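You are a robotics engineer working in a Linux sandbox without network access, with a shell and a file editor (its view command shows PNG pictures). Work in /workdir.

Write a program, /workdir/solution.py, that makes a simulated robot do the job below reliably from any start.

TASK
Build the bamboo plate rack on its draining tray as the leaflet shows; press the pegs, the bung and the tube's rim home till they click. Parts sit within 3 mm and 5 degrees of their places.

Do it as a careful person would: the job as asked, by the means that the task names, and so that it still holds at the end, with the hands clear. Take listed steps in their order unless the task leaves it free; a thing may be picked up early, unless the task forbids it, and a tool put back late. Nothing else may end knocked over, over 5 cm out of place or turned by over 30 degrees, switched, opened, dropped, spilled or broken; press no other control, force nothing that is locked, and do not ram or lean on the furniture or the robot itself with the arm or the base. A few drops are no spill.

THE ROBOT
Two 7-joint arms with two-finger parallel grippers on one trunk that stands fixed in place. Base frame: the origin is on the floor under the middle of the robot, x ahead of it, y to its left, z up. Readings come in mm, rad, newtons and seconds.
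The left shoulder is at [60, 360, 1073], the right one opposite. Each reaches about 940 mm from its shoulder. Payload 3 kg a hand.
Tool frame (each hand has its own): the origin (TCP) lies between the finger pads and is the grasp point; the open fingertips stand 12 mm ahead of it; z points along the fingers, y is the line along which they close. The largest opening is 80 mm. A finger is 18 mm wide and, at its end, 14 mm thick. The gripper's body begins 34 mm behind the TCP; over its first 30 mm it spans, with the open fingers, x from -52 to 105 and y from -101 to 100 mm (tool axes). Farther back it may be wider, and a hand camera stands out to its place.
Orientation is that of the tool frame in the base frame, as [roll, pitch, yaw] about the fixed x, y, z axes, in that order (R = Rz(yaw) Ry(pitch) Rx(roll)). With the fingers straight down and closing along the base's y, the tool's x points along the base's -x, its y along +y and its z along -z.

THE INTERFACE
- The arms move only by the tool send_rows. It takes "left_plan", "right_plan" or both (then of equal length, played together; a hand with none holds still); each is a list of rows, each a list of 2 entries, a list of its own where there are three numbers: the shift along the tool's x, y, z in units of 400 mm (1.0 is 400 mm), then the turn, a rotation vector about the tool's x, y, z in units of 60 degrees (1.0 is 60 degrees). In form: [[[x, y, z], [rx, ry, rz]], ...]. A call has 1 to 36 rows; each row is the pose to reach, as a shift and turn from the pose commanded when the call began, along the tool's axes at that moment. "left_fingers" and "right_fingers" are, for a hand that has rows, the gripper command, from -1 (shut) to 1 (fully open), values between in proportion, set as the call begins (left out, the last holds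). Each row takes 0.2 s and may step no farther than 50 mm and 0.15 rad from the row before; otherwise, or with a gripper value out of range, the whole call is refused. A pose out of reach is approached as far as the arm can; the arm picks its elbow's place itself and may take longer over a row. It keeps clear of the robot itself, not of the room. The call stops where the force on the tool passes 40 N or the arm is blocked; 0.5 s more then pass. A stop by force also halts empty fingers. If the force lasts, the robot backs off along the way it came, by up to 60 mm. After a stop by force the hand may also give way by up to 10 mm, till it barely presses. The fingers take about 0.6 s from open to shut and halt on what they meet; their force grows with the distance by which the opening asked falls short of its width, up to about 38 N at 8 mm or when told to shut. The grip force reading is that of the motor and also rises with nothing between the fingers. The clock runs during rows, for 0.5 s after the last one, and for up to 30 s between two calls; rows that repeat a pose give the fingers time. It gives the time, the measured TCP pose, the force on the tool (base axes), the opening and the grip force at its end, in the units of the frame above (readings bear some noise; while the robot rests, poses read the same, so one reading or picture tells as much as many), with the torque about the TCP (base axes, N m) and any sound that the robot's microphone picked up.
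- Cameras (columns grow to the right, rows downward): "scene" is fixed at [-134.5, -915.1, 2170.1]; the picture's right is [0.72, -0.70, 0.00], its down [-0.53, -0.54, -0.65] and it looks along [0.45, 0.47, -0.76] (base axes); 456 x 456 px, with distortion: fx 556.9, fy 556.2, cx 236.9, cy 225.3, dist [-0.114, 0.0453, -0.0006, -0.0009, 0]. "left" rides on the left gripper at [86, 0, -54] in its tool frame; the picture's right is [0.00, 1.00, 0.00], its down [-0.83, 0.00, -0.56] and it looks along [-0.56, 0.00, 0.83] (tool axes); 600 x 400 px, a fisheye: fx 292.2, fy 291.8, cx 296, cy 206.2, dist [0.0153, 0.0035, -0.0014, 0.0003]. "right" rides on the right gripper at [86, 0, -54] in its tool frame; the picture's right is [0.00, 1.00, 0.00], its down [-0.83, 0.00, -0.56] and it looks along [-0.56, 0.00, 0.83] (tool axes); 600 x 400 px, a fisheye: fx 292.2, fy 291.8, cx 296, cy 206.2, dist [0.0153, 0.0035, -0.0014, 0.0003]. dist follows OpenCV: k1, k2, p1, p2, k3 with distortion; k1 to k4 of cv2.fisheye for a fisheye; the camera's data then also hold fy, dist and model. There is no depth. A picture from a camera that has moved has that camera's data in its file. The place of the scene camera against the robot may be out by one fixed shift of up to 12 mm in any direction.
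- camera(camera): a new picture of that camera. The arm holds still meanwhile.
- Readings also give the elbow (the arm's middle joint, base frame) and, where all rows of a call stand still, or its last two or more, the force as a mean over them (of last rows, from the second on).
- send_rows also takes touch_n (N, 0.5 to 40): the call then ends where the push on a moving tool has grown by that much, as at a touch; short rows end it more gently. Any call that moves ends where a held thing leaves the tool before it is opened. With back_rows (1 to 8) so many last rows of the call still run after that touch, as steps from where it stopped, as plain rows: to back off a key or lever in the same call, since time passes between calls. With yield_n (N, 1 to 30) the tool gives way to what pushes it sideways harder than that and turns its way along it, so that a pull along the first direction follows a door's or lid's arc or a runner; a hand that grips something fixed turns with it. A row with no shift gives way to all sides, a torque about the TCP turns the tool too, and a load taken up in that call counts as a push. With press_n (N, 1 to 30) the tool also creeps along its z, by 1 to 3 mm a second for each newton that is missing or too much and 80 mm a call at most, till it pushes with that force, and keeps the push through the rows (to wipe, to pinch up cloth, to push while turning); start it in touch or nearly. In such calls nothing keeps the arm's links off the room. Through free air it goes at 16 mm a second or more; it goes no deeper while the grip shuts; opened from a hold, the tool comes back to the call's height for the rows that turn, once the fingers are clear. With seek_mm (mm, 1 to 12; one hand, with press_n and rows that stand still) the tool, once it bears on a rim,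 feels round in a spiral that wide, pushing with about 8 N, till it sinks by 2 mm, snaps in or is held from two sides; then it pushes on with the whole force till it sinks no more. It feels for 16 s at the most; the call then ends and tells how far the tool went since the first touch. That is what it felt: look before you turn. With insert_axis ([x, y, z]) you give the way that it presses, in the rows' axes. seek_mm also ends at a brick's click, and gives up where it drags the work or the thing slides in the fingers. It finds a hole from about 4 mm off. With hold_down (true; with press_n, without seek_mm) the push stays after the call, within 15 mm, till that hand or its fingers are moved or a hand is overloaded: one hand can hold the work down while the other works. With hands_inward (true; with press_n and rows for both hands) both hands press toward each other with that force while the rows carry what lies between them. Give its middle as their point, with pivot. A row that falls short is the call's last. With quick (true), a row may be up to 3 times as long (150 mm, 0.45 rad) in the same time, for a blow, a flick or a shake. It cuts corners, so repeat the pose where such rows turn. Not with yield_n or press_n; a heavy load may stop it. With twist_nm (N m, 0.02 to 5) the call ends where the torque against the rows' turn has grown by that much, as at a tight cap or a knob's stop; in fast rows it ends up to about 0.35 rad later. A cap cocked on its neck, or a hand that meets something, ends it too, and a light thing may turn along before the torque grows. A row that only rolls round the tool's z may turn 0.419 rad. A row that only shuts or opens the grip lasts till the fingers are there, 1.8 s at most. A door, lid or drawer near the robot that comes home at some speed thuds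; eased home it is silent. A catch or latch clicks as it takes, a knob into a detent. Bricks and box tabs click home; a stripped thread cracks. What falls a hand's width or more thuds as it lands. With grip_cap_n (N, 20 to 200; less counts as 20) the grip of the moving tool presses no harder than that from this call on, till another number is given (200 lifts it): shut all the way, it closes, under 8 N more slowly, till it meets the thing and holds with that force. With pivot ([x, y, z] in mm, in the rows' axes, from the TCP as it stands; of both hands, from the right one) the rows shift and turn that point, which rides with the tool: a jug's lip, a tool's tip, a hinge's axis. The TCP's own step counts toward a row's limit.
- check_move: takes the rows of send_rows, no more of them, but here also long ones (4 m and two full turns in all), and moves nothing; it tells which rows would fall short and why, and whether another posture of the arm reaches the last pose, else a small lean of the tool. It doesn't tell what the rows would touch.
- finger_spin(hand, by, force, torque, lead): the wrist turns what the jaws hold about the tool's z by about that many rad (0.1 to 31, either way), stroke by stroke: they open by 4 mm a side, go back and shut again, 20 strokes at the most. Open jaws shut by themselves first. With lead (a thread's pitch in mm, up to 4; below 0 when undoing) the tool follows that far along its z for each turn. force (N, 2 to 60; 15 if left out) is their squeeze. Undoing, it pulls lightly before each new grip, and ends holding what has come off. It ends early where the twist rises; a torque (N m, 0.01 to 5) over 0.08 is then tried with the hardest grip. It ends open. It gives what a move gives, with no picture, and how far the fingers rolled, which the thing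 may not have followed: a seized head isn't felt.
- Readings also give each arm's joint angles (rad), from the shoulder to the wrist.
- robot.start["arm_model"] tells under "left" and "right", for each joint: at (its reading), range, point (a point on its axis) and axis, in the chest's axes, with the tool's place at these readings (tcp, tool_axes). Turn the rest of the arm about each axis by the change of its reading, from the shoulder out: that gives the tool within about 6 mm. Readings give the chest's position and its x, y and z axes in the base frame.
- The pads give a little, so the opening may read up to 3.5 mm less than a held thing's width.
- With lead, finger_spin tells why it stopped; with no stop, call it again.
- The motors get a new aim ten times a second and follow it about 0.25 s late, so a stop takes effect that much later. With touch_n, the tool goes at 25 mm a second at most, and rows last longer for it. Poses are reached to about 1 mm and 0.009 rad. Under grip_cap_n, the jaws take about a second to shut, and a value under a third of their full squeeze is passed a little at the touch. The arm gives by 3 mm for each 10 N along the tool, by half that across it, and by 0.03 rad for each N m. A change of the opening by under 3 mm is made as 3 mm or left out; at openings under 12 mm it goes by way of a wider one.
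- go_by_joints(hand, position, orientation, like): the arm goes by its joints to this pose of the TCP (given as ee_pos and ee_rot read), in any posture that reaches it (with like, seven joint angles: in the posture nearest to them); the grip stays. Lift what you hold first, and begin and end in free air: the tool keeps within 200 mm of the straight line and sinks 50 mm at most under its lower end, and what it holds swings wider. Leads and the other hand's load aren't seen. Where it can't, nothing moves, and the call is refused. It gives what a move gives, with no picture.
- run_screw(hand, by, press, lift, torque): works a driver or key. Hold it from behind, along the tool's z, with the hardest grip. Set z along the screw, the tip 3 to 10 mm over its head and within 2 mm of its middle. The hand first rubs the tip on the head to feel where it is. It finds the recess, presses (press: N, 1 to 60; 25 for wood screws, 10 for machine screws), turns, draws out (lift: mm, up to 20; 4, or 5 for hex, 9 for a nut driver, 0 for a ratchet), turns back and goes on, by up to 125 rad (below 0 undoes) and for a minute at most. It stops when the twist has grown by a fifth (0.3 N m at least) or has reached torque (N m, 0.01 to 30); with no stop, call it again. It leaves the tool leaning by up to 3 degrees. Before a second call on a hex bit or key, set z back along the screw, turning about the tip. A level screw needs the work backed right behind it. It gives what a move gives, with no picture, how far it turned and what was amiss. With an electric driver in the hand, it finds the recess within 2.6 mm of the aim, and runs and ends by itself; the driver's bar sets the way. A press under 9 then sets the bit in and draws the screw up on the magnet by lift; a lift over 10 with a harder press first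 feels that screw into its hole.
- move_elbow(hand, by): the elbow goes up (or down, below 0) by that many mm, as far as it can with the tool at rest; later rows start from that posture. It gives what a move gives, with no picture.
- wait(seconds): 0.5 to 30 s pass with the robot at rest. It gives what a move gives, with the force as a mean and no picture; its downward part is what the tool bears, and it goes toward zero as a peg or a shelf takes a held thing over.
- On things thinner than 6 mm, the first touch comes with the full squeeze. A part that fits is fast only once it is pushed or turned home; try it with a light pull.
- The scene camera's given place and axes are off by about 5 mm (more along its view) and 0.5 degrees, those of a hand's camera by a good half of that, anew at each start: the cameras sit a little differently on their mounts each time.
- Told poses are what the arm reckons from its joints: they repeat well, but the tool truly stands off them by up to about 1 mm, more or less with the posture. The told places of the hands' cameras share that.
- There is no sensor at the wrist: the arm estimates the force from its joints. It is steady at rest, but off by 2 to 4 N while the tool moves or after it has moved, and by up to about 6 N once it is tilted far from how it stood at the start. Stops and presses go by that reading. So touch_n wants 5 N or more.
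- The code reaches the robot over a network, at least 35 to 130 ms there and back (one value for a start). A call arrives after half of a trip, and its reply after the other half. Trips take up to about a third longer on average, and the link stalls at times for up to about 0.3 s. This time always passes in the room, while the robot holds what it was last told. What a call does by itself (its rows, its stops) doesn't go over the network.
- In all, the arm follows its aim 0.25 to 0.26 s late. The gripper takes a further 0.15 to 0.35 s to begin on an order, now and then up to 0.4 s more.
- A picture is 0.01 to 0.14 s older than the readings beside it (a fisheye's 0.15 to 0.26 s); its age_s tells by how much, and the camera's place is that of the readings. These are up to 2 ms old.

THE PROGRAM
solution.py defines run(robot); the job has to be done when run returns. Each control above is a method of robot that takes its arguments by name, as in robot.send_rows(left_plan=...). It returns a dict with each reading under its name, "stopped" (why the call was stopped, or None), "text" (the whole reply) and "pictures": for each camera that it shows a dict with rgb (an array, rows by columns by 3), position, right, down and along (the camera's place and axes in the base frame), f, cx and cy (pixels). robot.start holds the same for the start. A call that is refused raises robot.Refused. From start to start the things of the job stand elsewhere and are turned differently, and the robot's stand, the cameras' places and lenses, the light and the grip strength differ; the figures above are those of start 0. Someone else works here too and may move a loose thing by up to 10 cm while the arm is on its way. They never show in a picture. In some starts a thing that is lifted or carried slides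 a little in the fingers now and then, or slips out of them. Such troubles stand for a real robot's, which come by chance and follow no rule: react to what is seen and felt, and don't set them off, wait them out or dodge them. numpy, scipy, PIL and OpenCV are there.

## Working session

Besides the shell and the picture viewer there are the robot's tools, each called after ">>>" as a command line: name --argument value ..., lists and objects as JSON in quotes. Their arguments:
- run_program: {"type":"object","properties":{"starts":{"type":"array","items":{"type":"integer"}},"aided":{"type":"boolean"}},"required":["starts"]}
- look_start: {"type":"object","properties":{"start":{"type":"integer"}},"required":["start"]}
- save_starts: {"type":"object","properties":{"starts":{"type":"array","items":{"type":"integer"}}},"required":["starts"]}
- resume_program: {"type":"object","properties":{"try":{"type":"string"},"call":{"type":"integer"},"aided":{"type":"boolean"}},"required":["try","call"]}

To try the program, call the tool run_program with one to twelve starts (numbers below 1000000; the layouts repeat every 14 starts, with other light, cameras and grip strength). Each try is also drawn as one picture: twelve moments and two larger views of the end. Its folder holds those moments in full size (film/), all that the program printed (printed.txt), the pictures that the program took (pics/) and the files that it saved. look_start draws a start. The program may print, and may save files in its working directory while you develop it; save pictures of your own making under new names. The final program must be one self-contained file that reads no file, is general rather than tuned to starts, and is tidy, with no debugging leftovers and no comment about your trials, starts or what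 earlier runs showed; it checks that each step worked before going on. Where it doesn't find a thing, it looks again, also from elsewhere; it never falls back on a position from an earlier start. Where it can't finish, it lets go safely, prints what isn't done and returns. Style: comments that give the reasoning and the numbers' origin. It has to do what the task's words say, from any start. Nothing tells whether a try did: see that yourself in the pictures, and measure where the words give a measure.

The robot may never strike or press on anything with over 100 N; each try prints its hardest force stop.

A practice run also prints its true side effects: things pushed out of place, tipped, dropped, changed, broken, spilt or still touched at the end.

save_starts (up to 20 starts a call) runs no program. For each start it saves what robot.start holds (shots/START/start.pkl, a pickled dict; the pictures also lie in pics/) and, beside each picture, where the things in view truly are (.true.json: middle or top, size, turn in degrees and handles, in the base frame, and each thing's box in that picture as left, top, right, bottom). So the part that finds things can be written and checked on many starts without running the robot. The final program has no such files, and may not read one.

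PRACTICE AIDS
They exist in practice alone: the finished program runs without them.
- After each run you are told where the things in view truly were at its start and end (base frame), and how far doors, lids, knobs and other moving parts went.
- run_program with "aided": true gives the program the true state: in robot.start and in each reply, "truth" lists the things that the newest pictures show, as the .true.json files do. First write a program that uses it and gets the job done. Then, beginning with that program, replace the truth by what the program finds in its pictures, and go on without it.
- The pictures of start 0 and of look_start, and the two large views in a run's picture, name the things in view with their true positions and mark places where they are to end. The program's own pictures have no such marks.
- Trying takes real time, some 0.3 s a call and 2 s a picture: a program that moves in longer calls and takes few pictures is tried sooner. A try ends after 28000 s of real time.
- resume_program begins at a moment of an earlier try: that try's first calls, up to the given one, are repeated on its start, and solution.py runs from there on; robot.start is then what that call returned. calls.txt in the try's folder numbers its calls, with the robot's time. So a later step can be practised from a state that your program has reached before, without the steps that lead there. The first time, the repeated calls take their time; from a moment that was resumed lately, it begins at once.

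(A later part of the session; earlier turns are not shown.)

```bash
cd /workdir; ls; wc -l src/*.py; cat mk.sh; cat tmp/log.py; cat src/a_shapes.py
```

```text
__pycache__
base.py
dev.py
geo.py
lg
mk.sh
pics
py
runs
shots
solution.py
src
start0
tmp
truth.py
v.py
  335 src/a_shapes.py
  245 src/b_vision.py
  151 src/c_search.py
  158 src/d_arm.py
  140 src/e_plan.py
  259 src/f_job.py
 1288 total
#!/bin/sh
# build solution.py from the sources, plus an optional trial tail
cd /workdir; cat src/*.py > solution.py; for f in "$@"; do cat $f >> solution.py; done; python3 -m py_compile solution.py


# ---- development logging (not part of the final program) ----
import pickle, traceback
np.set_printoptions(precision=2, suppress=True, linewidth=200, legacy='1.25')
_log = open("log.txt", "w"); _shots = []; _job = []
def _fmt(w):
    if isinstance(w, (tuple, list)): return "(" + " ".join(_fmt(x) for x in w) + ")"
    if isinstance(w, (float, np.floating)): return "%.2f" % w
    if isinstance(w, Thing): return w.kind
    if isinstance(w, Picture): return "pic%d" % w.number
    return str(w)
def _state():
    job = _job[0]
    return [(t.kind, t.pose, job.scene.index(t.parent) if t.parent in job.scene else (t.parent.side if isinstance(t.parent, Arm) else None)) for t in job.scene]
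def note(*words):
    print(" ".join(_fmt(w) for w in words), file=_log, flush=True)
    for w in words:
        if isinstance(w, Picture):
            _shots.append(dict(what=words[0], kind=_fmt(words[1]), number=w.number, tool=w.tool, gap=w.gap_, mount=w.mount.local.copy(), sway=w.sway.local.copy(), scene=_state()))
_call, _count = Link.call, [0]
def _logged(self, name, **a):
    try: r = _call(self, name, **a)
    except Exception as e:
        print("   REFUSED", name, e, file=_log, flush=True); raise
    _count[0] += 1
    if name != "camera":
        side = "left" if "left_plan" in a else "right"
        extra = {k: v for k, v in a.items() if "plan" not in k and k != "insert_axis"}
        keys = ("mean force", "allow a turn", "time", "_ee_", "_ft_", "_finger_gap", "_grasp_force", "_joint", "_elbow", "chest")
        text = " | ".join(l for l in r["text"].splitlines() if not any(k in l.split(":")[0] for k in keys))
        text = text.replace("the force on the tool changed by as much as was asked; the commanded pose now lies on the row's line, as far along as the tool got", "TOUCH")
        extra = {k.replace(side + "_", ""): (round(v, 2) if isinstance(v, float) else v) for k, v in extra.items()}
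        print("   #%d t%.1f %s %s n%d %s p%s F%s gap%.1f %s" % (_count[0], r["time"], name[:4], side[0], len(a.get(side + "_plan", [])), extra or "",
              np.round(r[side + "_ee_pos"], 1), np.round(r[side + "_ft_force"], 1), r[side + "_finger_gap"], text), file=_log, flush=True)
    return r
Link.call = _logged
_picture = Arm.picture
def _numbered(self):
    p = _picture(self); p.number = _count[0]; p.gap_ = self.gap; return p
Arm.picture = _numbered
_init = Job.__init__
def _keep(self, robot):
    _init(self, robot); _job.append(self)
Job.__init__ = _keep
_run = run
def run(robot):
    try: _run(robot)
    except Exception:
        traceback.print_exc(file=_log); print("CRASH", traceback.format_exc()[-300:])
    finally:
        _log.flush(); pickle.dump(_shots, open("shots.pkl", "wb"))
import itertools
from collections import namedtuple

import cv2
import numpy as np
from scipy import ndimage
from scipy.spatial.transform import Rotation

# ----------------------------------------------------------------------------
# Poses: 4 x 4 matrices, in mm; angles in degrees unless a name says otherwise.
# ----------------------------------------------------------------------------

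UP = np.array([0.0, 0.0, 1.0])


def pose_of(position=(0, 0, 0), yaw=0.0, pitch=0.0, roll=0.0):
    pose = np.eye(4)
    pose[:3, :3] = Rotation.from_euler("ZYX", [yaw, pitch, roll], degrees=True).as_matrix()
    pose[:3, 3] = position
    return pose


def inverse(pose):
    result = np.eye(4)
    result[:3, :3] = pose[:3, :3].T
    result[:3, 3] = -pose[:3, :3].T @ pose[:3, 3]
    return result


def apply(pose, points):
    return np.asarray(points, float) @ pose[:3, :3].T + pose[:3, 3]


def shifted(pose, by):
    result = pose.copy()
    result[:3, 3] += by
    return result


def from_twist(twist):
    """Pose from a shift (mm) and a rotation vector (rad)."""
    pose = np.eye(4)
    pose[:3, :3] = Rotation.from_rotvec(twist[3:]).as_matrix()
    pose[:3, 3] = twist[:3]
    return pose


def to_twist(pose):
    return np.r_[pose[:3, 3], Rotation.from_matrix(pose[:3, :3]).as_rotvec()]


def yaw_of(pose):
    return np.degrees(np.arctan2(pose[1, 0], pose[0, 0]))


def lean_of(pose):
    """Angle between a pose's z and the vertical."""
    return np.degrees(np.arccos(np.clip(pose[2, 2], -1, 1)))


def wrapped(angle, period=360.0):
    return (angle + period / 2) % period - period / 2


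def unit(vectors):
    return vectors / np.maximum(np.linalg.norm(vectors, axis=-1, keepdims=True), 1e-12)


# ----------------------------------------------------------------------------
# Shapes. Each is a few boxes and upright cylinders, with its origin in the middle
# of its underside. The sizes were measured in rectified hand-camera pictures.
# ----------------------------------------------------------------------------

# How surfaces look beside the table's green: log brightness, log R/G and log G/B.
# Taking them relative to the table removes exposure and colour cast.
TABLE, WHITE_TOP, WHITE, WOOD_TOP, WOOD, BROWN_TOP, BROWN, ORANGE, STEEL_TOP, STEEL, HOLE, UNKNOWN = range(12)
LOOKS = np.array([
    [0.0, 0.0, 0.0], [1.15, 0.19, -0.19], [0.8, 0.19, -0.19], [0.35, 0.45, 0.32], [-0.1, 0.47, 0.40],
    [0.15, 0.50, 0.15], [-0.35, 0.50, 0.20], [0.25, 0.85, 0.60], [0.6, 0.15, -0.22], [0.1, 0.15, -0.22],
    [-1.0, 0.35, 0.10], [0.0, 0.0, 0.0]])
MATERIAL = np.array([TABLE, WHITE, WHITE, WOOD, WOOD, BROWN, BROWN, ORANGE, STEEL, STEEL, HOLE, UNKNOWN])

# half holds a box's half sizes, or a cylinder's radius, bore radius and half height.
Solid = namedtuple("Solid", "is_round centre half top side")


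def box(xs, ys, zs, top=UNKNOWN, side=UNKNOWN):
    low, high = np.sort(np.array([xs, ys, zs], float), axis=1).T
    return Solid(False, (low + high) / 2, (high - low) / 2, top, side)


def cylinder(radius, zs, top, side, at=(0, 0), bore=0.0):
    centre = np.array([at[0], at[1], (zs[0] + zs[1]) / 2])
    return Solid(True, centre, np.array([radius, bore, (zs[1] - zs[0]) / 2]), top, side)


def both(half):
    return -half, half


def spaced(length, step):
    """Evenly spaced offsets from the middle of a length, clear of its ends."""
    count = max(1, int(length / step))
    return (np.arange(count) + 0.5) * length / count - length / 2


class Shape:
    """Solids, with points along their edges to look for in pictures."""

    def __init__(self, solids, step=3.0):
        self.solids, self.step = solids, step
        points, tangents = [], []
        for solid in solids:
            if solid.is_round:
                radius, bore, height = solid.half
                for r, z in [(radius, height), (radius, -height)] + [(bore, height)] * int(bore > 0):
                    angles = spaced(2 * np.pi, min(step / r, 0.4))
                    ring = np.c_[np.cos(angles), np.sin(angles), 0 * angles]
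                    points.append(solid.centre + r * ring + z * UP)
                    tangents.append(np.cross(UP, ring))
                continue
            for axis, a, b in itertools.product(range(3), (-1, 1), (-1, 1)):
                along = np.eye(3)[axis]
                corner = np.insert([a, b], axis, 0) * solid.half
                offsets = spaced(2 * solid.half[axis], step)
                points.append(solid.centre + corner + offsets[:, None] * along)
                tangents.append(np.tile(along, (len(offsets), 1)))
        self.points, self.tangents = np.vstack(points), np.vstack(tangents)
        self.low, self.high = self.points.min(axis=0), self.points.max(axis=0)
        self.middle = (self.low + self.high) / 2
        self.radius = np.linalg.norm(self.points - self.middle, axis=1).max()

    def edges_from(self, eye):
        """The fixed edges plus the outlines of the cylinders as seen from eye."""
        points, tangents = [self.points], [self.tangents]
        for solid in self.solids:
            toward, radius = (eye - solid.centre)[:2], solid.half[0]
            distance = np.linalg.norm(toward)
            if solid.is_round and solid.half[2] > 2 and distance > 1.2 * radius:
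                heights = spaced(2 * solid.half[2], self.step)
                for sign in (-1, 1):
                    angle = np.arctan2(toward[1], toward[0]) + sign * np.arccos(radius / distance)
                    foot = solid.centre + radius * np.array([np.cos(angle), np.sin(angle), 0])
                    points.append(foot + heights[:, None] * UP)
                    tangents.append(np.tile(UP, (len(heights), 1)))
        return np.vstack(points), np.vstack(tangents)


TABLE_Z = 740.0

# The tray's x runs toward the end with the socket; the socket lies on its +y side.
TRAY_HALF = (165.0, 95.0)
TRAY_FLOOR, TRAY_WALL = 3.0, 12.0
FOOT_XS, BRACKET_TOP = (-134.0, 58.0), 9.0
RAIL_X, RAIL_YS = -38.0, (38.0, -38.0)
SOCKET_AT, SOCKET_TOP = (122.0, 34.0), 22.0
BOSS_AT, BOSS_TOP = (122.0, -52.0), 11.0
FOOT_NOTCH_FLOOR, FOOT_HEIGHT = 16.0, 24.0
RAIL_NOTCH, RAIL_HEIGHT = 6.0, 22.0
HOLE_XS = (-72.0, -36.0, 0.0, 36.0, 72.0)
TENON, PEG_HEIGHT = 11.5, 79.5
BUNG_STEM, BUNG_HEIGHT = 8.0, 20.0
SIEVE_HEIGHT, TUBE_HEIGHT = 9.0, 105.0
RIM_SKIRT, RIM_HEIGHT = 9.0, 12.0
HOLDER_HEIGHT = 15.0
HOLDER_HOLES = [(x, y) for x in (-88.0, -44.0, 0.0, 44.0, 88.0) for y in (-22.0, 22.0)]


def hole_at(at, radius, z):
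    return cylinder(radius, (z, z + 0.02), HOLE, HOLE, at)


def tray_shape():
    (x, y), corner, wall = TRAY_HALF, 12.0, 3.0
    high = (0, TRAY_WALL)
    solids = [box(both(x - 4), both(y - 4), (0, TRAY_FLOOR), WHITE, WHITE),
              cylinder(31, (0, SOCKET_TOP), WHITE_TOP, WHITE, SOCKET_AT, bore=27.6),
              cylinder(10.7, (0, BOSS_TOP), WHITE_TOP, WHITE, BOSS_AT), hole_at(BOSS_AT, 6.15, BOSS_TOP)]
    for sign in (-1, 1):
        solids.append(box(both(x - corner), (sign * y, sign * (y - wall)), high, WHITE_TOP, WHITE))
        solids.append(box((sign * x, sign * (x - wall)), both(y - corner), high, WHITE_TOP, WHITE))
        for other in (-1, 1):
            solids.append(cylinder(corner, high, UNKNOWN, UNKNOWN, (sign * (x - corner), other * (y - corner))))
        for at in FOOT_XS:
            for xs, ys in (((-13.6, -10.8), (55, 78)), ((10.8, 13.6), (55, 78)), (both(13.6), (75.7, 78.7))):
                solids.append(box(at + np.array(xs), sign * np.array(ys), (0, BRACKET_TOP), WHITE_TOP, WHITE))
    return Shape(solids, step=4.0)


def leaflet_shape():
    """A 450 mm wide card that leans back by 42 degrees, as steps that enclose it; its x points back."""
    return Shape([box((0.9 * z - 3, 200), both(228), (z, z + 20)) for z in range(0, 220, 20)], step=20.0)


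SHAPES = {
    "tray": tray_shape(),
    "leaflet": leaflet_shape(),
    "foot": Shape([box(both(75), both(10), (0, FOOT_NOTCH_FLOOR), WOOD_TOP, WOOD)]
                  + [box(xs, both(10), (FOOT_NOTCH_FLOOR, FOOT_HEIGHT), WOOD_TOP, WOOD)
                     for xs in ((-75, -49.8), both(26.2), (49.8, 75))], step=2.5),
    "rail": Shape([box(both(113), both(11), (RAIL_NOTCH, RAIL_HEIGHT), WOOD_TOP, WOOD)]
                  + [box(xs, both(11), (0, RAIL_NOTCH), WOOD_TOP, WOOD)
                     for xs in ((-113, -107), both(85), (107, 113))]
                  + [hole_at((x, 0), 4.86, RAIL_HEIGHT) for x in HOLE_XS]),
    "peg": Shape([cylinder(4.5, (0, TENON), WOOD, WOOD), cylinder(6.5, (TENON, PEG_HEIGHT - 3), WOOD, WOOD),
                  cylinder(5.0, (PEG_HEIGHT - 3, PEG_HEIGHT - 1), WOOD_TOP, WOOD_TOP)], step=2.0),
    "bung": Shape([cylinder(5.6, (0, BUNG_STEM), ORANGE, ORANGE),
                   cylinder(10.5, (BUNG_STEM, BUNG_HEIGHT), ORANGE, ORANGE)], step=1.5),
    "sieve": Shape([cylinder(27, (0, SIEVE_HEIGHT), STEEL_TOP, STEEL)], step=2.0),
    "tube": Shape([cylinder(27, (0, TUBE_HEIGHT), WOOD_TOP, WOOD, bore=23.5)], step=2.5),
    "rim": Shape([cylinder(29.8, (RIM_SKIRT, RIM_HEIGHT), WHITE_TOP, WHITE, bore=23),
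                  cylinder(29.8, (0, RIM_SKIRT), WHITE, WHITE, bore=27.4),
                  box(both(23), both(1.6), (RIM_SKIRT, RIM_HEIGHT), WHITE_TOP, WHITE)], step=2.0),
    "holder": Shape([box(both(106), both(38), (0, HOLDER_HEIGHT), BROWN_TOP, BROWN)]),
}


class Thing:
    """A shape at a pose. One that is held, or sits in another thing, rides along with that parent."""

    def __init__(self, kind, pose, shape=None, parent=None):
        self.kind, self.shape, self.parent = kind, shape or SHAPES[kind], parent
        self.pose = pose

    @property
    def base(self):
        return np.eye(4) if self.parent is None else self.parent.pose

    @property
    def pose(self):
        return self.base @ self.local

    @pose.setter
    def pose(self, pose):
        self.local = inverse(self.base) @ pose

    @property
    def middle(self):
        return apply(self.pose, self.shape.middle)

    @property
    def points(self):
        return apply(self.pose, self.shape.points)

    def attach(self, parent):
        pose, self.parent = self.pose, parent
        self.pose = pose

    def lineage(self):
        """The thing and the things that it rides on."""
        return [self] + (self.parent.lineage() if isinstance(self.parent, Thing) else [])


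def solids_of(things):
    """All solids of these things as arrays, with the index of the thing they belong to."""
    rows = [(index, thing.pose, solid) for index, thing in enumerate(things) for solid in thing.shape.solids]
    return dict(owner=np.array([index for index, _, _ in rows]),
                axes=np.array([pose[:3, :3] for _, pose, _ in rows]),
                centre=np.array([apply(pose, solid.centre) for _, pose, solid in rows]),
                **{name: np.array([getattr(solid, name) for _, _, solid in rows])
                   for name in ("is_round", "half", "top", "side")})


def slab(start, step, half):
    """Where rays enter and leave the space between -half and half."""
    step = np.where(np.abs(step) < 1e-9, 1e-9, step)
    first, second = (-half - start) / step, (half - start) / step
    return np.minimum(first, second), np.maximum(first, second)


def pipe(start, step, radius):
    """Where rays enter and leave an endless upright cylinder."""
    a = step[..., 0] ** 2 + step[..., 1] ** 2 + 1e-12
    b = (start[..., 0] * step[..., 0] + start[..., 1] * step[..., 1]) / a
    square = b * b - (start[..., 0] ** 2 + start[..., 1] ** 2 - radius ** 2) / a
    root = np.sqrt(np.maximum(square, 0))
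    return np.where(square > 0, -b - root, np.inf), np.where(square > 0, root - b, -np.inf)


def cast(eye, rays, solids):
    """Distance and look of what each ray meets first; the table where it meets no solid."""
    distance, look = np.full(len(rays), np.inf), np.full(len(rays), TABLE)
    for index, (axes, centre, half) in enumerate(zip(solids["axes"], solids["centre"], solids["half"])):
        offset, size = centre - eye, np.linalg.norm(half)
        near = np.flatnonzero(rays @ offset > np.sqrt(max(offset @ offset - size * size, 0)) - 1e-6
                              if offset @ offset > size * size else np.ones(len(rays), bool))
        if not len(near):
            continue
        start, step = -offset @ axes, rays[near] @ axes
        cap, leave = slab(start[2], step[:, 2], half[2])
        if solids["is_round"][index]:
            wall, out = pipe(start, step, half[0])
        else:
            wall, out = slab(start[:2], step[:, :2], half[:2])
            wall, out = wall.max(axis=1), out.min(axis=1)
        enter, leave = np.maximum(cap, wall), np.minimum(leave, out)
        if solids["is_round"][index] and half[1] > 0:
            bore_in, bore_out = pipe(start, step, half[1])
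            enter = np.where((bore_in < enter) & (enter < bore_out), bore_out, enter)
        hit = (enter < leave) & (enter > 0) & (enter < distance[near])
        distance[near[hit]] = enter[hit]
        look[near[hit]] = np.where(enter[hit] == cap[hit], solids["top"][index], solids["side"][index])
    return distance, look


def distance_to(thing, points):
    """Signed distance of points from a thing's surface."""
    local = apply(inverse(thing.pose), points)
    nearest = np.full(local.shape[:-1], np.inf)
    for solid in thing.shape.solids:
        offset = np.abs(local - solid.centre)
        if solid.is_round:
            radius = np.hypot(offset[..., 0], offset[..., 1])
            across = radius - solid.half[0]
            if solid.half[1] > 0:
                across = np.maximum(across, solid.half[1] - radius)
            beyond = np.stack([across, offset[..., 2] - solid.half[2]], axis=-1)
        else:
            beyond = offset - solid.half
        distance = np.linalg.norm(np.maximum(beyond, 0), axis=-1) + np.minimum(beyond.max(axis=-1), 0)
        nearest = np.minimum(nearest, distance)
    return nearest


def clearance(points, radii, things, enough=30.0):
    """The least room between balls (..., n, 3) and things, counted up to enough."""
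    room = np.full(points.shape[:-1], enough)
    radii = np.broadcast_to(radii, room.shape)
    for thing in things:
        local = apply(inverse(thing.pose), points)
        beyond = np.maximum(thing.shape.low - local, local - thing.shape.high).max(axis=-1)
        near = beyond - radii < room.min(axis=-1, keepdims=True)
        if near.any():
            room[near] = np.minimum(room[near], distance_to(thing, points[near]) - radii[near])
    return room.min(axis=-1)
```

```bash
cd /workdir; cat src/b_vision.py
```

```text
# ----------------------------------------------------------------------------
# Pictures, and fitting shapes to the edges in them.
# ----------------------------------------------------------------------------


def finger_shape(gap):
    """What the hand hides from its own camera, in the tool frame, a little oversize."""
    solids = [box(both(24), both(104), (-120, -32))]
    for sign in (-1, 1):
        inner = gap / 2
        solids.append(box(both(10.5), (sign * (inner - 0.5), sign * (inner + 15.5)), (-12, 13)))
        solids.append(box(both(11), (sign * (inner + 5), sign * (inner + 22)), (-22, -4)))
        solids.append(box(both(12), (sign * (inner + 3), sign * (inner + 29)), (-36, -16)))
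    return Shape(solids, step=50.0)


class Mount:
    """A small error in where a hand camera is said to sit, in the camera's axes."""

    def __init__(self):
        self.base, self.local = np.eye(4), np.eye(4)


class Picture:
    """A hand-camera picture, with the tool pose and finger gap it was taken at."""

    def __init__(self, data, tool, gap, mount):
        self.rgb = np.asarray(data["rgb"], np.float32)
        self.focal = np.array([data["f"], data["fy"]])
        self.centre = np.array([data["cx"], data["cy"]])
        self.lens = np.asarray(data["dist"], float)
        self.told = np.eye(4)
        self.told[:3, :3] = Rotation.from_matrix(np.array([data["right"], data["down"], data["along"]]).T).as_matrix()
        self.told[:3, 3] = data["position"]
        self.tool, self.mount = tool, mount
        self.sway = Mount()  # the arm's own error in this posture
        self.hand = Thing("hand", tool, finger_shape(gap))
        self.masks = None
        # The 4 keeps the logarithm quiet in the darkest pixels.
        red, green, blue = np.log(cv2.GaussianBlur(self.rgb, (0, 0), 0.7) + 4).transpose(2, 0, 1)
        self.looks = np.dstack([(red + green + blue) / 3, red - green, green - blue])

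    @property
    def pose(self):
        return self.told @ self.mount.local @ self.sway.local

    @property
    def eye(self):
        return self.pose[:3, 3]

    def spread(self, angle):
        k, square = self.lens, angle * angle
        return 1 + square * (k[0] + square * (k[1] + square * (k[2] + square * k[3])))

    def project(self, points):
        local = apply(inverse(self.pose), points)
        across = np.maximum(np.hypot(local[..., 0], local[..., 1]), 1e-9)
        angle = np.minimum(np.arctan2(across, local[..., 2]), 1.6)
        return local[..., :2] * (angle * self.spread(angle) / across)[..., None] * self.focal + self.centre

    def rays(self, pixels):
        flat = (pixels - self.centre) / self.focal
        bent = np.maximum(np.linalg.norm(flat, axis=-1), 1e-9)
        angle = bent
        for _ in range(5):
            angle = bent / self.spread(angle)
        local = np.concatenate([flat * (np.sin(angle) / bent)[..., None], np.cos(angle)[..., None]], axis=-1)
        return local @ self.pose[:3, :3].T

    def shows(self, pixels, margin=3):
        """Inside the frame and the lens's image circle, which ends 1.05 rad off the axis."""
        height, width = self.rgb.shape[:2]
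        return ((pixels[..., 0] > margin) & (pixels[..., 0] < width - 1 - margin)
                & (pixels[..., 1] > margin) & (pixels[..., 1] < height - 1 - margin)
                & (np.linalg.norm((pixels - self.centre) / self.focal, axis=-1) < 1.03))


def sample(image, pixels):
    """Image values at an array of pixels (rows by columns by 2)."""
    pixels = np.asarray(pixels, np.float32)
    return cv2.remap(image, pixels[..., 0], pixels[..., 1], cv2.INTER_LINEAR, borderMode=cv2.BORDER_REPLICATE)


# Shading changes brightness much more than hue, so brightness counts least in telling surfaces apart.
LOOK_WEIGHTS = np.array([0.3, 1.0, 0.6])


def in_line(eye, first, second):
    """Whether the balls round two things overlap as seen from eye."""
    offsets = [thing.middle - eye for thing in (first, second)]
    sizes = [thing.shape.radius / np.linalg.norm(offset) for thing, offset in zip((first, second), offsets)]
    between = np.arccos(np.clip(unit(offsets[0]) @ unit(offsets[1]), -1, 1))
    return max(sizes) >= 1 or between < np.arcsin(sizes).sum() + 0.02


def expected_edges(picture, thing, scene):
    """The thing's edge points that the picture should show, and the change of look across each."""
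    eye = picture.eye
    points, tangents = thing.shape.edges_from(apply(inverse(thing.pose), eye))
    world = apply(thing.pose, points)
    pixels = picture.project(world)
    along = picture.project(world + 0.1 * tangents @ thing.pose[:3, :3].T) - pixels
    length = np.linalg.norm(along, axis=1) / 0.1 * thing.shape.step  # pixels that a point stands for
    keep = picture.shows(pixels) & (length > 0.4)
    points, tangents, world, pixels, length = (a[keep] for a in (points, tangents, world, pixels, length))
    normals = unit(along[keep])[:, ::-1] * [1, -1]
    # An edge is usable where the same two surfaces lie 0.5 and 2.5 px to either side of it.
    offsets = np.array([0, -2.5, -0.5, 0.5, 2.5])
    rays = picture.rays(pixels[:, None] + offsets[:, None] * normals[:, None])
    others = [other for other in scene if other is not thing and in_line(eye, thing, other)]
    distance, look = cast(eye, rays.reshape(-1, 3), solids_of([thing, picture.hand] + others))
    distance, look = distance.reshape(-1, 5), look.reshape(-1, 5)
    depth = np.linalg.norm(world - eye, axis=1)
    material = MATERIAL[look]
    crease = material[:, 2] == material[:, 3]
    same = np.where(crease[:, None], look, material)
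    keep = ((distance[:, 0] > depth - 0.3) & (same[:, 1] == same[:, 2]) & (same[:, 3] == same[:, 4])
            & (same[:, 2] != same[:, 3]) & (look != UNKNOWN).all(axis=1))
    edges = dict(points=points, tangents=tangents, pixels=pixels, normals=normals,
                 change=LOOKS[look[:, 3]] - LOOKS[look[:, 2]], weight=np.minimum(length, 4.0) / 4.0)
    # Edges between like colours may vanish in side light, so they count less.
    edges["plain"] = ~crease & (np.linalg.norm(edges["change"] * LOOK_WEIGHTS, axis=1) > 0.2)
    edges["weight"] *= np.where(edges["plain"], 1.0, 0.3)
    return {name: values[keep] for name, values in edges.items()}


def find_edges(picture, edges, reach):
    """Search up to reach pixels across each expected edge; adds its offset and whether it was found."""
    pixels, normals = edges["pixels"], edges["normals"]
    if not len(pixels):
        return dict(edges, offset=np.zeros(0), found=np.zeros(0, bool))
    along = normals[:, ::-1] * [1, -1]

    def profile(image, offsets):
        line = pixels[:, None] + offsets[..., None] * normals[:, None]
        return sum(sample(image, line + shift * along[:, None]) for shift in (-1.3, 0, 1.3)) / 3

    # The best match to the expected change, as a share of it, nearer places slightly preferred.
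    offsets = np.arange(-reach - 2, reach + 2.01, 0.5)
    direction = edges["change"] * LOOK_WEIGHTS
    direction[:, 0] *= np.linalg.norm(edges["change"][:, 1:], axis=1) < 0.35  # where hue alone tells, shadows don't count
    direction = direction / np.sum(direction * edges["change"], axis=1, keepdims=True)
    level = np.einsum("nsk,nk->ns", profile(picture.looks, offsets), direction)
    rise = (level[:, 8:] + level[:, 7:-1] - level[:, 1:-7] - level[:, :-8]) / 2
    offsets = offsets[4:-4]
    peak = np.zeros(rise.shape, bool)
    peak[:, 1:-1] = (rise[:, 1:-1] >= rise[:, 2:]) & (rise[:, 1:-1] > rise[:, :-2])
    merit = np.where(peak & (rise > 0.28), np.minimum(rise, 1.0) * (1 - 0.5 * (offsets / reach) ** 2), 0)
    offset, found = offsets[merit.argmax(axis=1)], merit.max(axis=1) > 0
    # The lens blurs plain RGB values, so the edge lies where they are half way between its two sides.
    window, rough = np.linspace(-2.2, 2.2, 9), offset
    for _ in range(3):
        colours = profile(picture.rgb, offset[:, None] + window)
        step = colours[:, -1] - colours[:, 0]
        share = np.einsum("nsk,nk->ns", colours - colours[:, :1], step) / (np.sum(step * step, axis=1)[:, None] + 1e-6)
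        share = np.clip(share, 0, 1)
        offset = offset + 4.4 * (0.5 - (share[:, 1:] + share[:, :-1]).mean(axis=1) / 2)
    found &= (np.abs(offset - rough) < 1.8) & picture.shows(pixels + offset[:, None] * normals)
    return dict(edges, offset=offset, found=found)


class Unknown:
    """A pose to be fitted: how far (mm, degrees) it may stray along and about the axes of frame."""

    def __init__(self, owner, shifts, turns, frame):
        self.owner, self.start = owner, owner.local.copy()
        self.frame = inverse(owner.base) @ frame
        self.sigma = np.r_[np.broadcast_to(shifts, 3), np.radians(np.broadcast_to(turns, 3))]
        self.twist = np.zeros(6)

    def move(self, step):
        self.twist += step
        self.owner.local = self.frame @ from_twist(self.twist) @ inverse(self.frame) @ self.start

    def slopes(self, points, normals, base):
        """How the points' heights along their normals change with each of the six motions."""
        frame = base @ self.frame
        origin = apply(frame, self.twist[:3])
        return np.c_[normals @ frame[:3, :3], np.cross(points - origin, normals) @ frame[:3, :3]]


def lying_flat(thing, shift=20.0, turn=10.0, height=0.01, lean=0.01):
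    """A thing that rests on something level: free to slide and to turn about the vertical."""
    return Unknown(thing, (shift, shift, height), (lean, lean, turn), pose_of(thing.middle))


def swaying(picture):
    """The camera truly stands off its told place by up to about 1 mm, with the arm's posture."""
    return Unknown(picture.sway, 0.5, 0.15, np.eye(4))


def fit(pictures, unknowns, scene, reaches=(10, 5, 3, 2.5)):
    """Move the unknown poses till the things' edges lie on those in the pictures (robust Gauss-Newton).

    The things of the scene that ride on an unknown are fitted with it; the others only hide or back them.
    """
    column = {unknown.owner: (slice(6 * i, 6 * i + 6), unknown) for i, unknown in enumerate(unknowns)}
    scene = list(scene) + [owner for owner in column if isinstance(owner, Thing) and owner not in scene]
    things = [thing for thing in scene if any(link in column for link in thing.lineage())]
    stiffness = np.concatenate([unknown.sigma ** -2.0 for unknown in unknowns])
    for reach in reaches:
        matches = []
        for picture, thing in itertools.product(pictures, things):
            edges = find_edges(picture, expected_edges(picture, thing, scene), reach)
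            # In a wide search the faint edges would only find their neighbours.
            usable = edges["found"] & (edges["plain"] | (reach <= 4))
            edges = {name: values[usable] for name, values in edges.items()}
            seen = picture.rays(edges["pixels"] + edges["offset"][:, None] * edges["normals"])
            matches.append((picture, thing, edges, seen @ picture.pose[:3, :3]))
        for scale in reach * np.array([0.6, 0.4, 0.3, 0.25]):
            matrix = np.diag(stiffness)
            vector = -stiffness * np.concatenate([unknown.twist for unknown in unknowns])
            for picture, thing, edges, seen in matches:
                # Each point has to lie in the plane through the eye and the edge that was seen.
                camera, pose = picture.pose, thing.pose
                points = apply(pose, edges["points"])
                normals = unit(np.cross(seen @ camera[:3, :3].T, edges["tangents"] @ pose[:3, :3].T))
                normals *= picture.focal[0] / np.linalg.norm(points - camera[:3, 3], axis=1, keepdims=True)
                misses = np.sum(normals * (points - camera[:3, 3]), axis=1)
                slopes = np.zeros((len(points), len(vector)))
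                movers = [(link, 1, link.base) for link in thing.lineage()]
                movers += [(picture.mount, -1, picture.told), (picture.sway, -1, picture.told @ picture.mount.local)]
                for owner, sign, base in movers:
                    if owner in column:
                        columns, unknown = column[owner]
                        slopes[:, columns] = sign * unknown.slopes(points, normals, base)
                weights = edges["weight"] / (1 + (misses / scale) ** 2) ** 2
                matrix += slopes.T @ (slopes * weights[:, None])
                vector -= slopes.T @ (weights * misses)
            step = np.linalg.solve(matrix, vector)
            for columns, unknown in column.values():
                unknown.move(step[columns])


def agreement(pictures, thing, scene, within=1.3, plain_only=True):
    """The share of a thing's plain edges found where its pose puts them, and how many there should be."""
    hits = total = 0.0
    for picture in pictures:
        edges = find_edges(picture, expected_edges(picture, thing, scene), within + 1.5)
        weight = edges["weight"] * (edges["plain"] | (not plain_only))
        hits += np.sum(weight * (edges["found"] & (np.abs(edges["offset"]) < within)))
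        total += np.sum(weight)
    return hits / max(total, 1e-6), total
```

```bash
cd /workdir; cat src/c_search.py src/d_arm.py
```

```text
# ----------------------------------------------------------------------------
# Searching: top views made from the pictures give rough places, which the edge fit then checks.
# ----------------------------------------------------------------------------

CELL = 2.0
AREA = ((440.0, 1100.0), (-700.0, 720.0))  # x and y of all that the arms could reach on the table


def ramp(values, zero, one):
    return np.clip((values - zero) / (one - zero), 0, 1)


def colour_masks(picture):
    """How much each pixel is of each colour (0 to 1), and whether it shows the scene at all."""
    if picture.masks is None:
        rows, columns = np.indices(picture.rgb.shape[:2])[:, ::4, ::4]
        pixels = np.stack([columns, rows], axis=-1).reshape(-1, 2).astype(float)
        rays = picture.rays(pixels)
        free = picture.shows(pixels) & np.isinf(cast(picture.eye, rays, solids_of([picture.hand]))[0])
        free = ndimage.binary_erosion(free.reshape(rows.shape), border_value=1)
        # The table is the least red of what lies in the middle of the work area.
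        ground = picture.eye + rays * ((TABLE_Z - picture.eye[2]) / np.minimum(rays[:, 2:], -1e-3))
        central = (np.abs(ground[:, 0] - 760) < 220) & (np.abs(ground[:, 1]) < 600)
        looks = cv2.GaussianBlur(picture.looks, (0, 0), 3)[::4, ::4][free & central.reshape(rows.shape)]
        table = np.median(looks[looks[:, 1] < np.percentile(looks[:, 1], 35)], axis=0)
        bright, red, yellow = (picture.looks - table).transpose(2, 0, 1)
        warm = ramp(red, 0.15, 0.32) * ramp(red + yellow, 0.25, 0.45)
        orange = ramp(red, 0.62, 0.8) * ramp(bright, -0.7, -0.4)
        pale = ramp(red - yellow, 0.12, 0.28) * ramp(red + yellow, 0.4, 0.25)
        picture.masks = dict(wood=warm * (1 - orange), orange=orange, grey=pale, white=pale * ramp(bright, 0.25, 0.6),
                             green=ramp(red, 0.17, 0.09),
                             seen=cv2.resize(free.astype(np.float32), picture.rgb.shape[1::-1]))
    return picture.masks


def top_view(pictures, colour, height, area):
    """A colour's share on the level at this height, over all pictures; 0.5 where none shows it."""
    xs, ys = np.meshgrid(*(np.arange(low, high, CELL) for low, high in area), indexing="ij")
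    points = np.stack([xs, ys, np.full_like(xs, TABLE_Z + height)], axis=-1)
    total, weights = np.full(xs.shape, 0.5e-4), np.full(xs.shape, 1e-4)
    for picture in pictures:
        masks, pixels = colour_masks(picture), picture.project(points)
        # Steep views count most: they show the least of a thing's sides.
        steepness = np.maximum(unit(picture.eye - points)[..., 2], 0)
        weight = (sample(masks["seen"], pixels) > 0.99) * picture.shows(pixels) * steepness ** 4
        total += weight * sample(masks[colour].astype(np.float32), pixels)
        weights += weight
    return (total / weights).astype(np.float32)


def match(view, within, around, yaw):
    """Score each place by the colour's share in the points within less that in the points around."""
    size = int(np.ceil(np.linalg.norm(around, axis=1).max() / CELL)) + 1
    kernel, turn = np.zeros((2 * size + 1,) * 2, np.float32), pose_of(yaw=yaw)[:2, :2]
    for points, sign in ((within, 1), (around, -1)):
        cells = np.round(points @ turn.T / CELL).astype(int) + size
        np.add.at(kernel, (cells[:, 0], cells[:, 1]), sign / len(points))
    return cv2.filter2D(view, -1, kernel, borderType=cv2.BORDER_REPLICATE)


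def best_places(view, within, around, yaws, area, count):
    """The best few (score, x, y, yaw), at least 16 mm apart."""
    best, best_yaw = np.full(view.shape, -np.inf), np.zeros(view.shape)
    for yaw in yaws:
        score = match(view, within, around, yaw)
        best_yaw[score > best] = yaw
        best = np.maximum(best, score)
    peaks = np.argwhere(best == ndimage.maximum_filter(best, 17))
    peaks = sorted(peaks, key=lambda cell: -best[tuple(cell)])[:count]
    return [(best[i, j], area[0][0] + i * CELL, area[1][0] + j * CELL, best_yaw[i, j]) for i, j in peaks]


def flat_grid(half_x, half_y):
    return np.stack(np.meshgrid(np.arange(-half_x, half_x + 1), np.arange(-half_y, half_y + 1)), -1).reshape(-1, 2)


def outline_points(thing, height):
    """Points just inside and just outside a thing's cut at this height."""
    grid = flat_grid(*np.ceil([thing.shape.radius + 14] * 2))
    distance = distance_to(thing, np.c_[grid, np.full(len(grid), height)])
    return grid[(distance < -0.9) & (distance > -14)], grid[(distance > 3) & (distance < 11)]


def find_table(pictures):
    """The outline of the table top: the hull of the largest green patch."""
    patches, _ = ndimage.label(ndimage.binary_opening(top_view(pictures, "green", 0, AREA) > 0.6, iterations=8))
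    cells = np.argwhere(patches == 1 + np.bincount(patches.ravel(), minlength=2)[1:].argmax())
    return cv2.convexHull(np.float32(cells * CELL + np.array(AREA)[:, 0]))


def inside(outline, points):
    """How far the outermost of the points lies inside the outline."""
    corners = cv2.convexHull(np.float32(points[:, :2]))[:, 0]
    return min(cv2.pointPolygonTest(outline, corner.tolist(), True) for corner in corners)


def find_leaflet(pictures):
    """The leaflet stands behind the work: a long white edge with green in front of it."""
    area = ((820.0, 1180.0), AREA[1])
    band = flat_grid(5, 225)
    ends = np.vstack([flat_grid(5, 8) + [8, sign * 240] for sign in (-1, 1)] * 12)
    view = top_view(pictures, "white", 6, area)
    places = best_places(view, band + [14, 0], np.vstack([band - [8, 0], ends]), np.arange(-30, 31, 2), area, 1)
    score, x, y, yaw = places[0]
    return Thing("leaflet", pose_of((x, y, TABLE_Z), yaw)) if score > 0.35 else None


# For each kind: its colour, the height of the cut that is matched, and the angle after which that cut repeats.
SEARCH = {"tray": ("white", 2.0, 180), "tube": ("wood", 100.0, 0), "holder": ("wood", 13.0, 180),
          "rail": ("wood", 19.0, 180), "foot": ("wood", 14.0, 180), "bung": ("orange", 16.0, 0),
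          "rim": ("white", 10.5, 180), "sieve": ("grey", 7.0, 0)}


def nearest_pictures(pictures, thing, count=3):
    showing = [picture for picture in pictures if picture.shows(picture.project(thing.middle), margin=10)]
    return sorted(showing, key=lambda picture: np.linalg.norm(picture.eye - thing.middle))[:count]


def overlaps(thing, scene, depth=3.0):
    """Whether the thing would lie that deep in another one; on the table, the tray counts as filled."""
    points = np.vstack([thing.points, thing.middle])
    for other in scene:
        local = np.abs(apply(inverse(other.pose), points))
        if other.kind == "tray" and thing.points[:, 2].min() < TABLE_Z + 1 and (local[:, :2] < TRAY_HALF).all(1).any():
            return True
    return clearance(points, 0, scene) < -depth


def search(pictures, kind, scene, table=None, candidates=6):
    """The place where the pictures best show a thing of this kind standing on the table, or None."""
    colour, height, period = SEARCH[kind]
    within, around = outline_points(Thing(kind, np.eye(4)), height)
    view = top_view(pictures, colour, height, AREA)
    if kind == "tube":  # only the tube is wood both low down and this high up
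        view = np.minimum(view, top_view(pictures, colour, 50.0, AREA))
    yaws = np.arange(0, max(period, 1), np.clip(150 / SHAPES[kind].radius, 2, 6))
    found = []
    for score, x, y, yaw in best_places(view, within, around, yaws, AREA, 60):
        for turn in (0, 180) if kind == "tray" else (0,):
            thing = Thing(kind, pose_of((x, y, TABLE_Z), yaw + turn))
            views = nearest_pictures(pictures, thing)
            if (score < 0.15 or len(found) >= candidates or not views or overlaps(thing, scene)
                    or table is not None and inside(table, thing.middle[None]) < 0):
                continue
            fit(views, [lying_flat(thing)], scene, reaches=(8, 5, 3))
            share, total = agreement(views, thing, scene, within=2.0, plain_only=kind != "tray")
            found.append((share * (total > 8), thing))
    share, thing = max(found, key=lambda entry: entry[0], default=(0, None))
    return thing if share > 0.45 else None


# ----------------------------------------------------------------------------
# The arms: reach, the room that a hand takes up, and moves.
# ----------------------------------------------------------------------------

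FINGERS_DOWN = pose_of(pitch=180.0)
# Link lengths from arm_model: upper arm, forearm, and the wrist's offsets across and along the tool.
UPPER_ARM, FOREARM, WRIST_ACROSS, WRIST_ALONG = 326.6, 392.7, 88.0, 207.0
FULL_OPENING = 80.0


def tool_pose(position, yaw, tilt=0.0, roll=0.0):
    """At yaw 0 the camera is on the robot's side of the fingers; tilt above 0 raises the camera."""
    return pose_of(position, yaw, tilt, roll) @ FINGERS_DOWN


def hand_points(gap):
    """Points on the surface of the hand (tool frame), measured in pictures by the other hand."""
    def block(xs, ys, zs, step):
        axes = [np.linspace(*ends, int(abs(ends[1] - ends[0]) / step) + 2) for ends in (xs, ys, zs)]
        return np.stack(np.meshgrid(*axes), axis=-1).reshape(-1, 3)

    parts = [block(both(19), both(92), (-34, -34.1), 12), block(both(26), both(102), (-48, -48.1), 14),
             block((-52, -28), both(16), (-43, -88), 16), block((80, 112), both(14), (-66, -78), 12),
             block((88, 100), both(14), (-47, -47.1), 10)]
    for sign in (-1, 1):
        inner = gap / 2
        parts.append(block(both(9), (sign * inner, sign * (inner + 14)), (-6, 4), 8))
        parts.append(block(both(9), (sign * inner, sign * (inner + 14)), (12, 12.1), 3))
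        parts.append(block(both(9.5), (sign * (inner + 10), sign * (inner + 20)), (-18, -18.1), 8))
        parts.append(block(both(10), (sign * (inner + 8), sign * (inner + 26)), (-29, -29.1), 8))
    return np.unique(np.round(np.vstack(parts) * 2) / 2, axis=0)


class Arm:
    def __init__(self, link, side):
        self.link, self.side = link, side
        self.sign = 1 if side == "left" else -1
        model, start = link.robot.start["arm_model"][side], link.robot.start
        self.shoulder = np.array(start["chest position"]) + np.array(model["point"][0]) @ np.array(start["chest axes"])
        self.mount = Mount()
        self.aim = self.tool  # the commanded pose, which rows start from

    def reading(self, name):
        return self.link.reply[f"{self.side}_{name}"]

    @property
    def tool(self):
        roll, pitch, yaw = np.degrees(self.reading("ee_rot"))
        return pose_of(self.reading("ee_pos"), yaw, pitch, roll)

    pose = tool  # a held thing rides on the tool

    @property
    def gap(self):
        return self.reading("finger_gap")

    def posture(self, tools):
        """Reach to spare (mm), wrist bend and roll to spare (degrees), and balls that cover the wrist.

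        The arm is taken to lie in the plane of the shoulder and the tool's axis, where it reaches farthest.
        """
        axis, offset = tools[..., :3, 2], tools[..., :3, 3] - self.shoulder
        along = np.sum(offset * axis, axis=-1, keepdims=True)
        outward = unit(offset - along * axis)
        across = np.sum(offset * outward, axis=-1, keepdims=True)
        span = np.hypot(along - WRIST_ALONG, across - WRIST_ACROSS)
        at_wrist = np.arccos(np.clip((span ** 2 + FOREARM ** 2 - UPPER_ARM ** 2) / (2 * span * FOREARM), -1, 1))
        # The forearm's axis passes 12 degrees off the line from the elbow to the wrist.
        bend = np.arctan2(across - WRIST_ACROSS, along - WRIST_ALONG) - at_wrist - np.radians(12)
        roll = np.degrees(np.arctan2(np.sum(outward * tools[..., :3, 1], axis=-1),
                                     -np.sum(outward * tools[..., :3, 0], axis=-1)))
        # The last joint turns from -119 to 209 degrees (mirrored on the left); the one before bends to -33.
        roll_spare = 164 - np.abs(wrapped(self.sign * roll - 45))
        tip, forearm = tools[..., :3, 3], np.cos(bend) * axis + np.sin(bend) * outward
        wrist, hinge = tip - WRIST_ALONG * axis - WRIST_ACROSS * outward, np.cross(axis, outward)
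        balls = np.stack([tip - 140 * axis, tip - WRIST_ALONG * axis, wrist - 50 * hinge, wrist + 50 * hinge,
                          wrist - 90 * forearm, wrist - 180 * forearm], axis=-2)
        return (UPPER_ARM + FOREARM - span)[..., 0], np.degrees(bend[..., 0]) + 33, roll_spare, balls

    def angles(self, tool):
        """Yaw, tilt and roll, the yaw counted the way that the wrist can turn."""
        angles = Rotation.from_matrix((tool @ FINGERS_DOWN)[:3, :3]).as_euler("ZYX", degrees=True)
        offset = tool[:3, 3] - self.shoulder
        middle = np.degrees(np.arctan2(offset[1], offset[0])) - self.sign * 45
        angles[0] = middle + wrapped(angles[0] - middle)
        return angles

    def within_reach(self, tool, spare=12.0):
        """The pose, drawn toward the shoulder or pushed from it as far as reach and the wrist's bend demand."""
        inward = unit((self.shoulder - tool[:3, 3]) * [1, 1, 0])
        for _ in range(100):
            reach, bend, _, _ = self.posture(tool)
            if reach >= spare and bend >= 6:
                break
            tool = shifted(tool, 2 * inward if reach < spare else -2 * inward)
        return tool

    def line(self, start, end, step=40.0, spare=None):
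        """Poses on a straight way, close enough for rows; with spare, bent so as to stay within reach."""
        first, last = (np.r_[tool[:3, 3], self.angles(tool)] for tool in (start, end))
        count = max(1, int(np.ceil(max(np.linalg.norm((last - first)[:3]) / step,
                                       np.linalg.norm((last - first)[3:]) / 7.5))))
        way = [tool_pose(values[:3], *values[3:]) for values in np.linspace(first, last, count + 1)[1:]]
        if spare is None:
            return way
        way = [start] + [self.within_reach(tool, spare) for tool in way[:-1]] + [end]
        return [tool for pair in zip(way, way[1:]) for tool in self.line(*pair, step=step + 5)]

    def rows(self, way):
        """Poses as rows: shifts in units of 400 mm and turns in units of 60 degrees, in the tool's axes."""
        twists = [to_twist(inverse(self.aim) @ tool) for tool in way]
        return [[list(twist[:3] / 400), list(twist[3:] / (np.pi / 3))] for twist in twists]

    def follow(self, way, opening=None, settle=0, **options):
        """Send the poses, 20 a call so that no call turns by half a turn; returns why it stopped, if it did."""
        way = list(way) + [way[-1]] * settle
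        if opening is not None:
            options[f"{self.side}_fingers"] = float(np.clip(2 * opening / FULL_OPENING - 1, -1, 1))
        for first in range(0, len(way), 20):
            part = way[first:first + 20]
            step = to_twist(inverse(self.aim) @ part[0])
            if np.linalg.norm(step[:3]) > 49 or np.linalg.norm(step[3:]) > 0.148:
                return "the arm fell short of its way"
            stopped = self.link.call("send_rows", **{f"{self.side}_plan": self.rows(part)}, **options)["stopped"]
            # The commanded pose is never told. Readings scatter about it by 0.3 mm, so they only nudge
            # its estimate, unless a stop or a press has put it somewhere else.
            miss = to_twist(inverse(part[-1]) @ self.tool)
            near = not stopped and np.linalg.norm(miss[:3]) < 1.5 and np.linalg.norm(miss[3:]) < 0.012
            self.aim = part[-1] @ from_twist(0.3 * miss) if near else self.tool
            if stopped:
                return stopped
        return None

    def move(self, goal, step=40.0, **options):
        return self.follow(self.line(self.aim, goal, step), **options)

    def set_fingers(self, opening):
        return self.follow([self.aim], opening, settle=4)

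    def picture(self):
        data = self.link.call("camera", camera=self.side)["pictures"][self.side]
        return Picture(data, self.tool, self.gap, self.mount)


class Link:
    """The robot, with its latest readings."""

    def __init__(self, robot):
        self.robot, self.reply = robot, dict(robot.start)
        self.sounds = []

    def call(self, name, **arguments):
        reply = getattr(self.robot, name)(**arguments)
        self.reply.update(reply)
        self.sounds += [line for line in reply["text"].splitlines() if line.startswith("heard")]
        return reply
```

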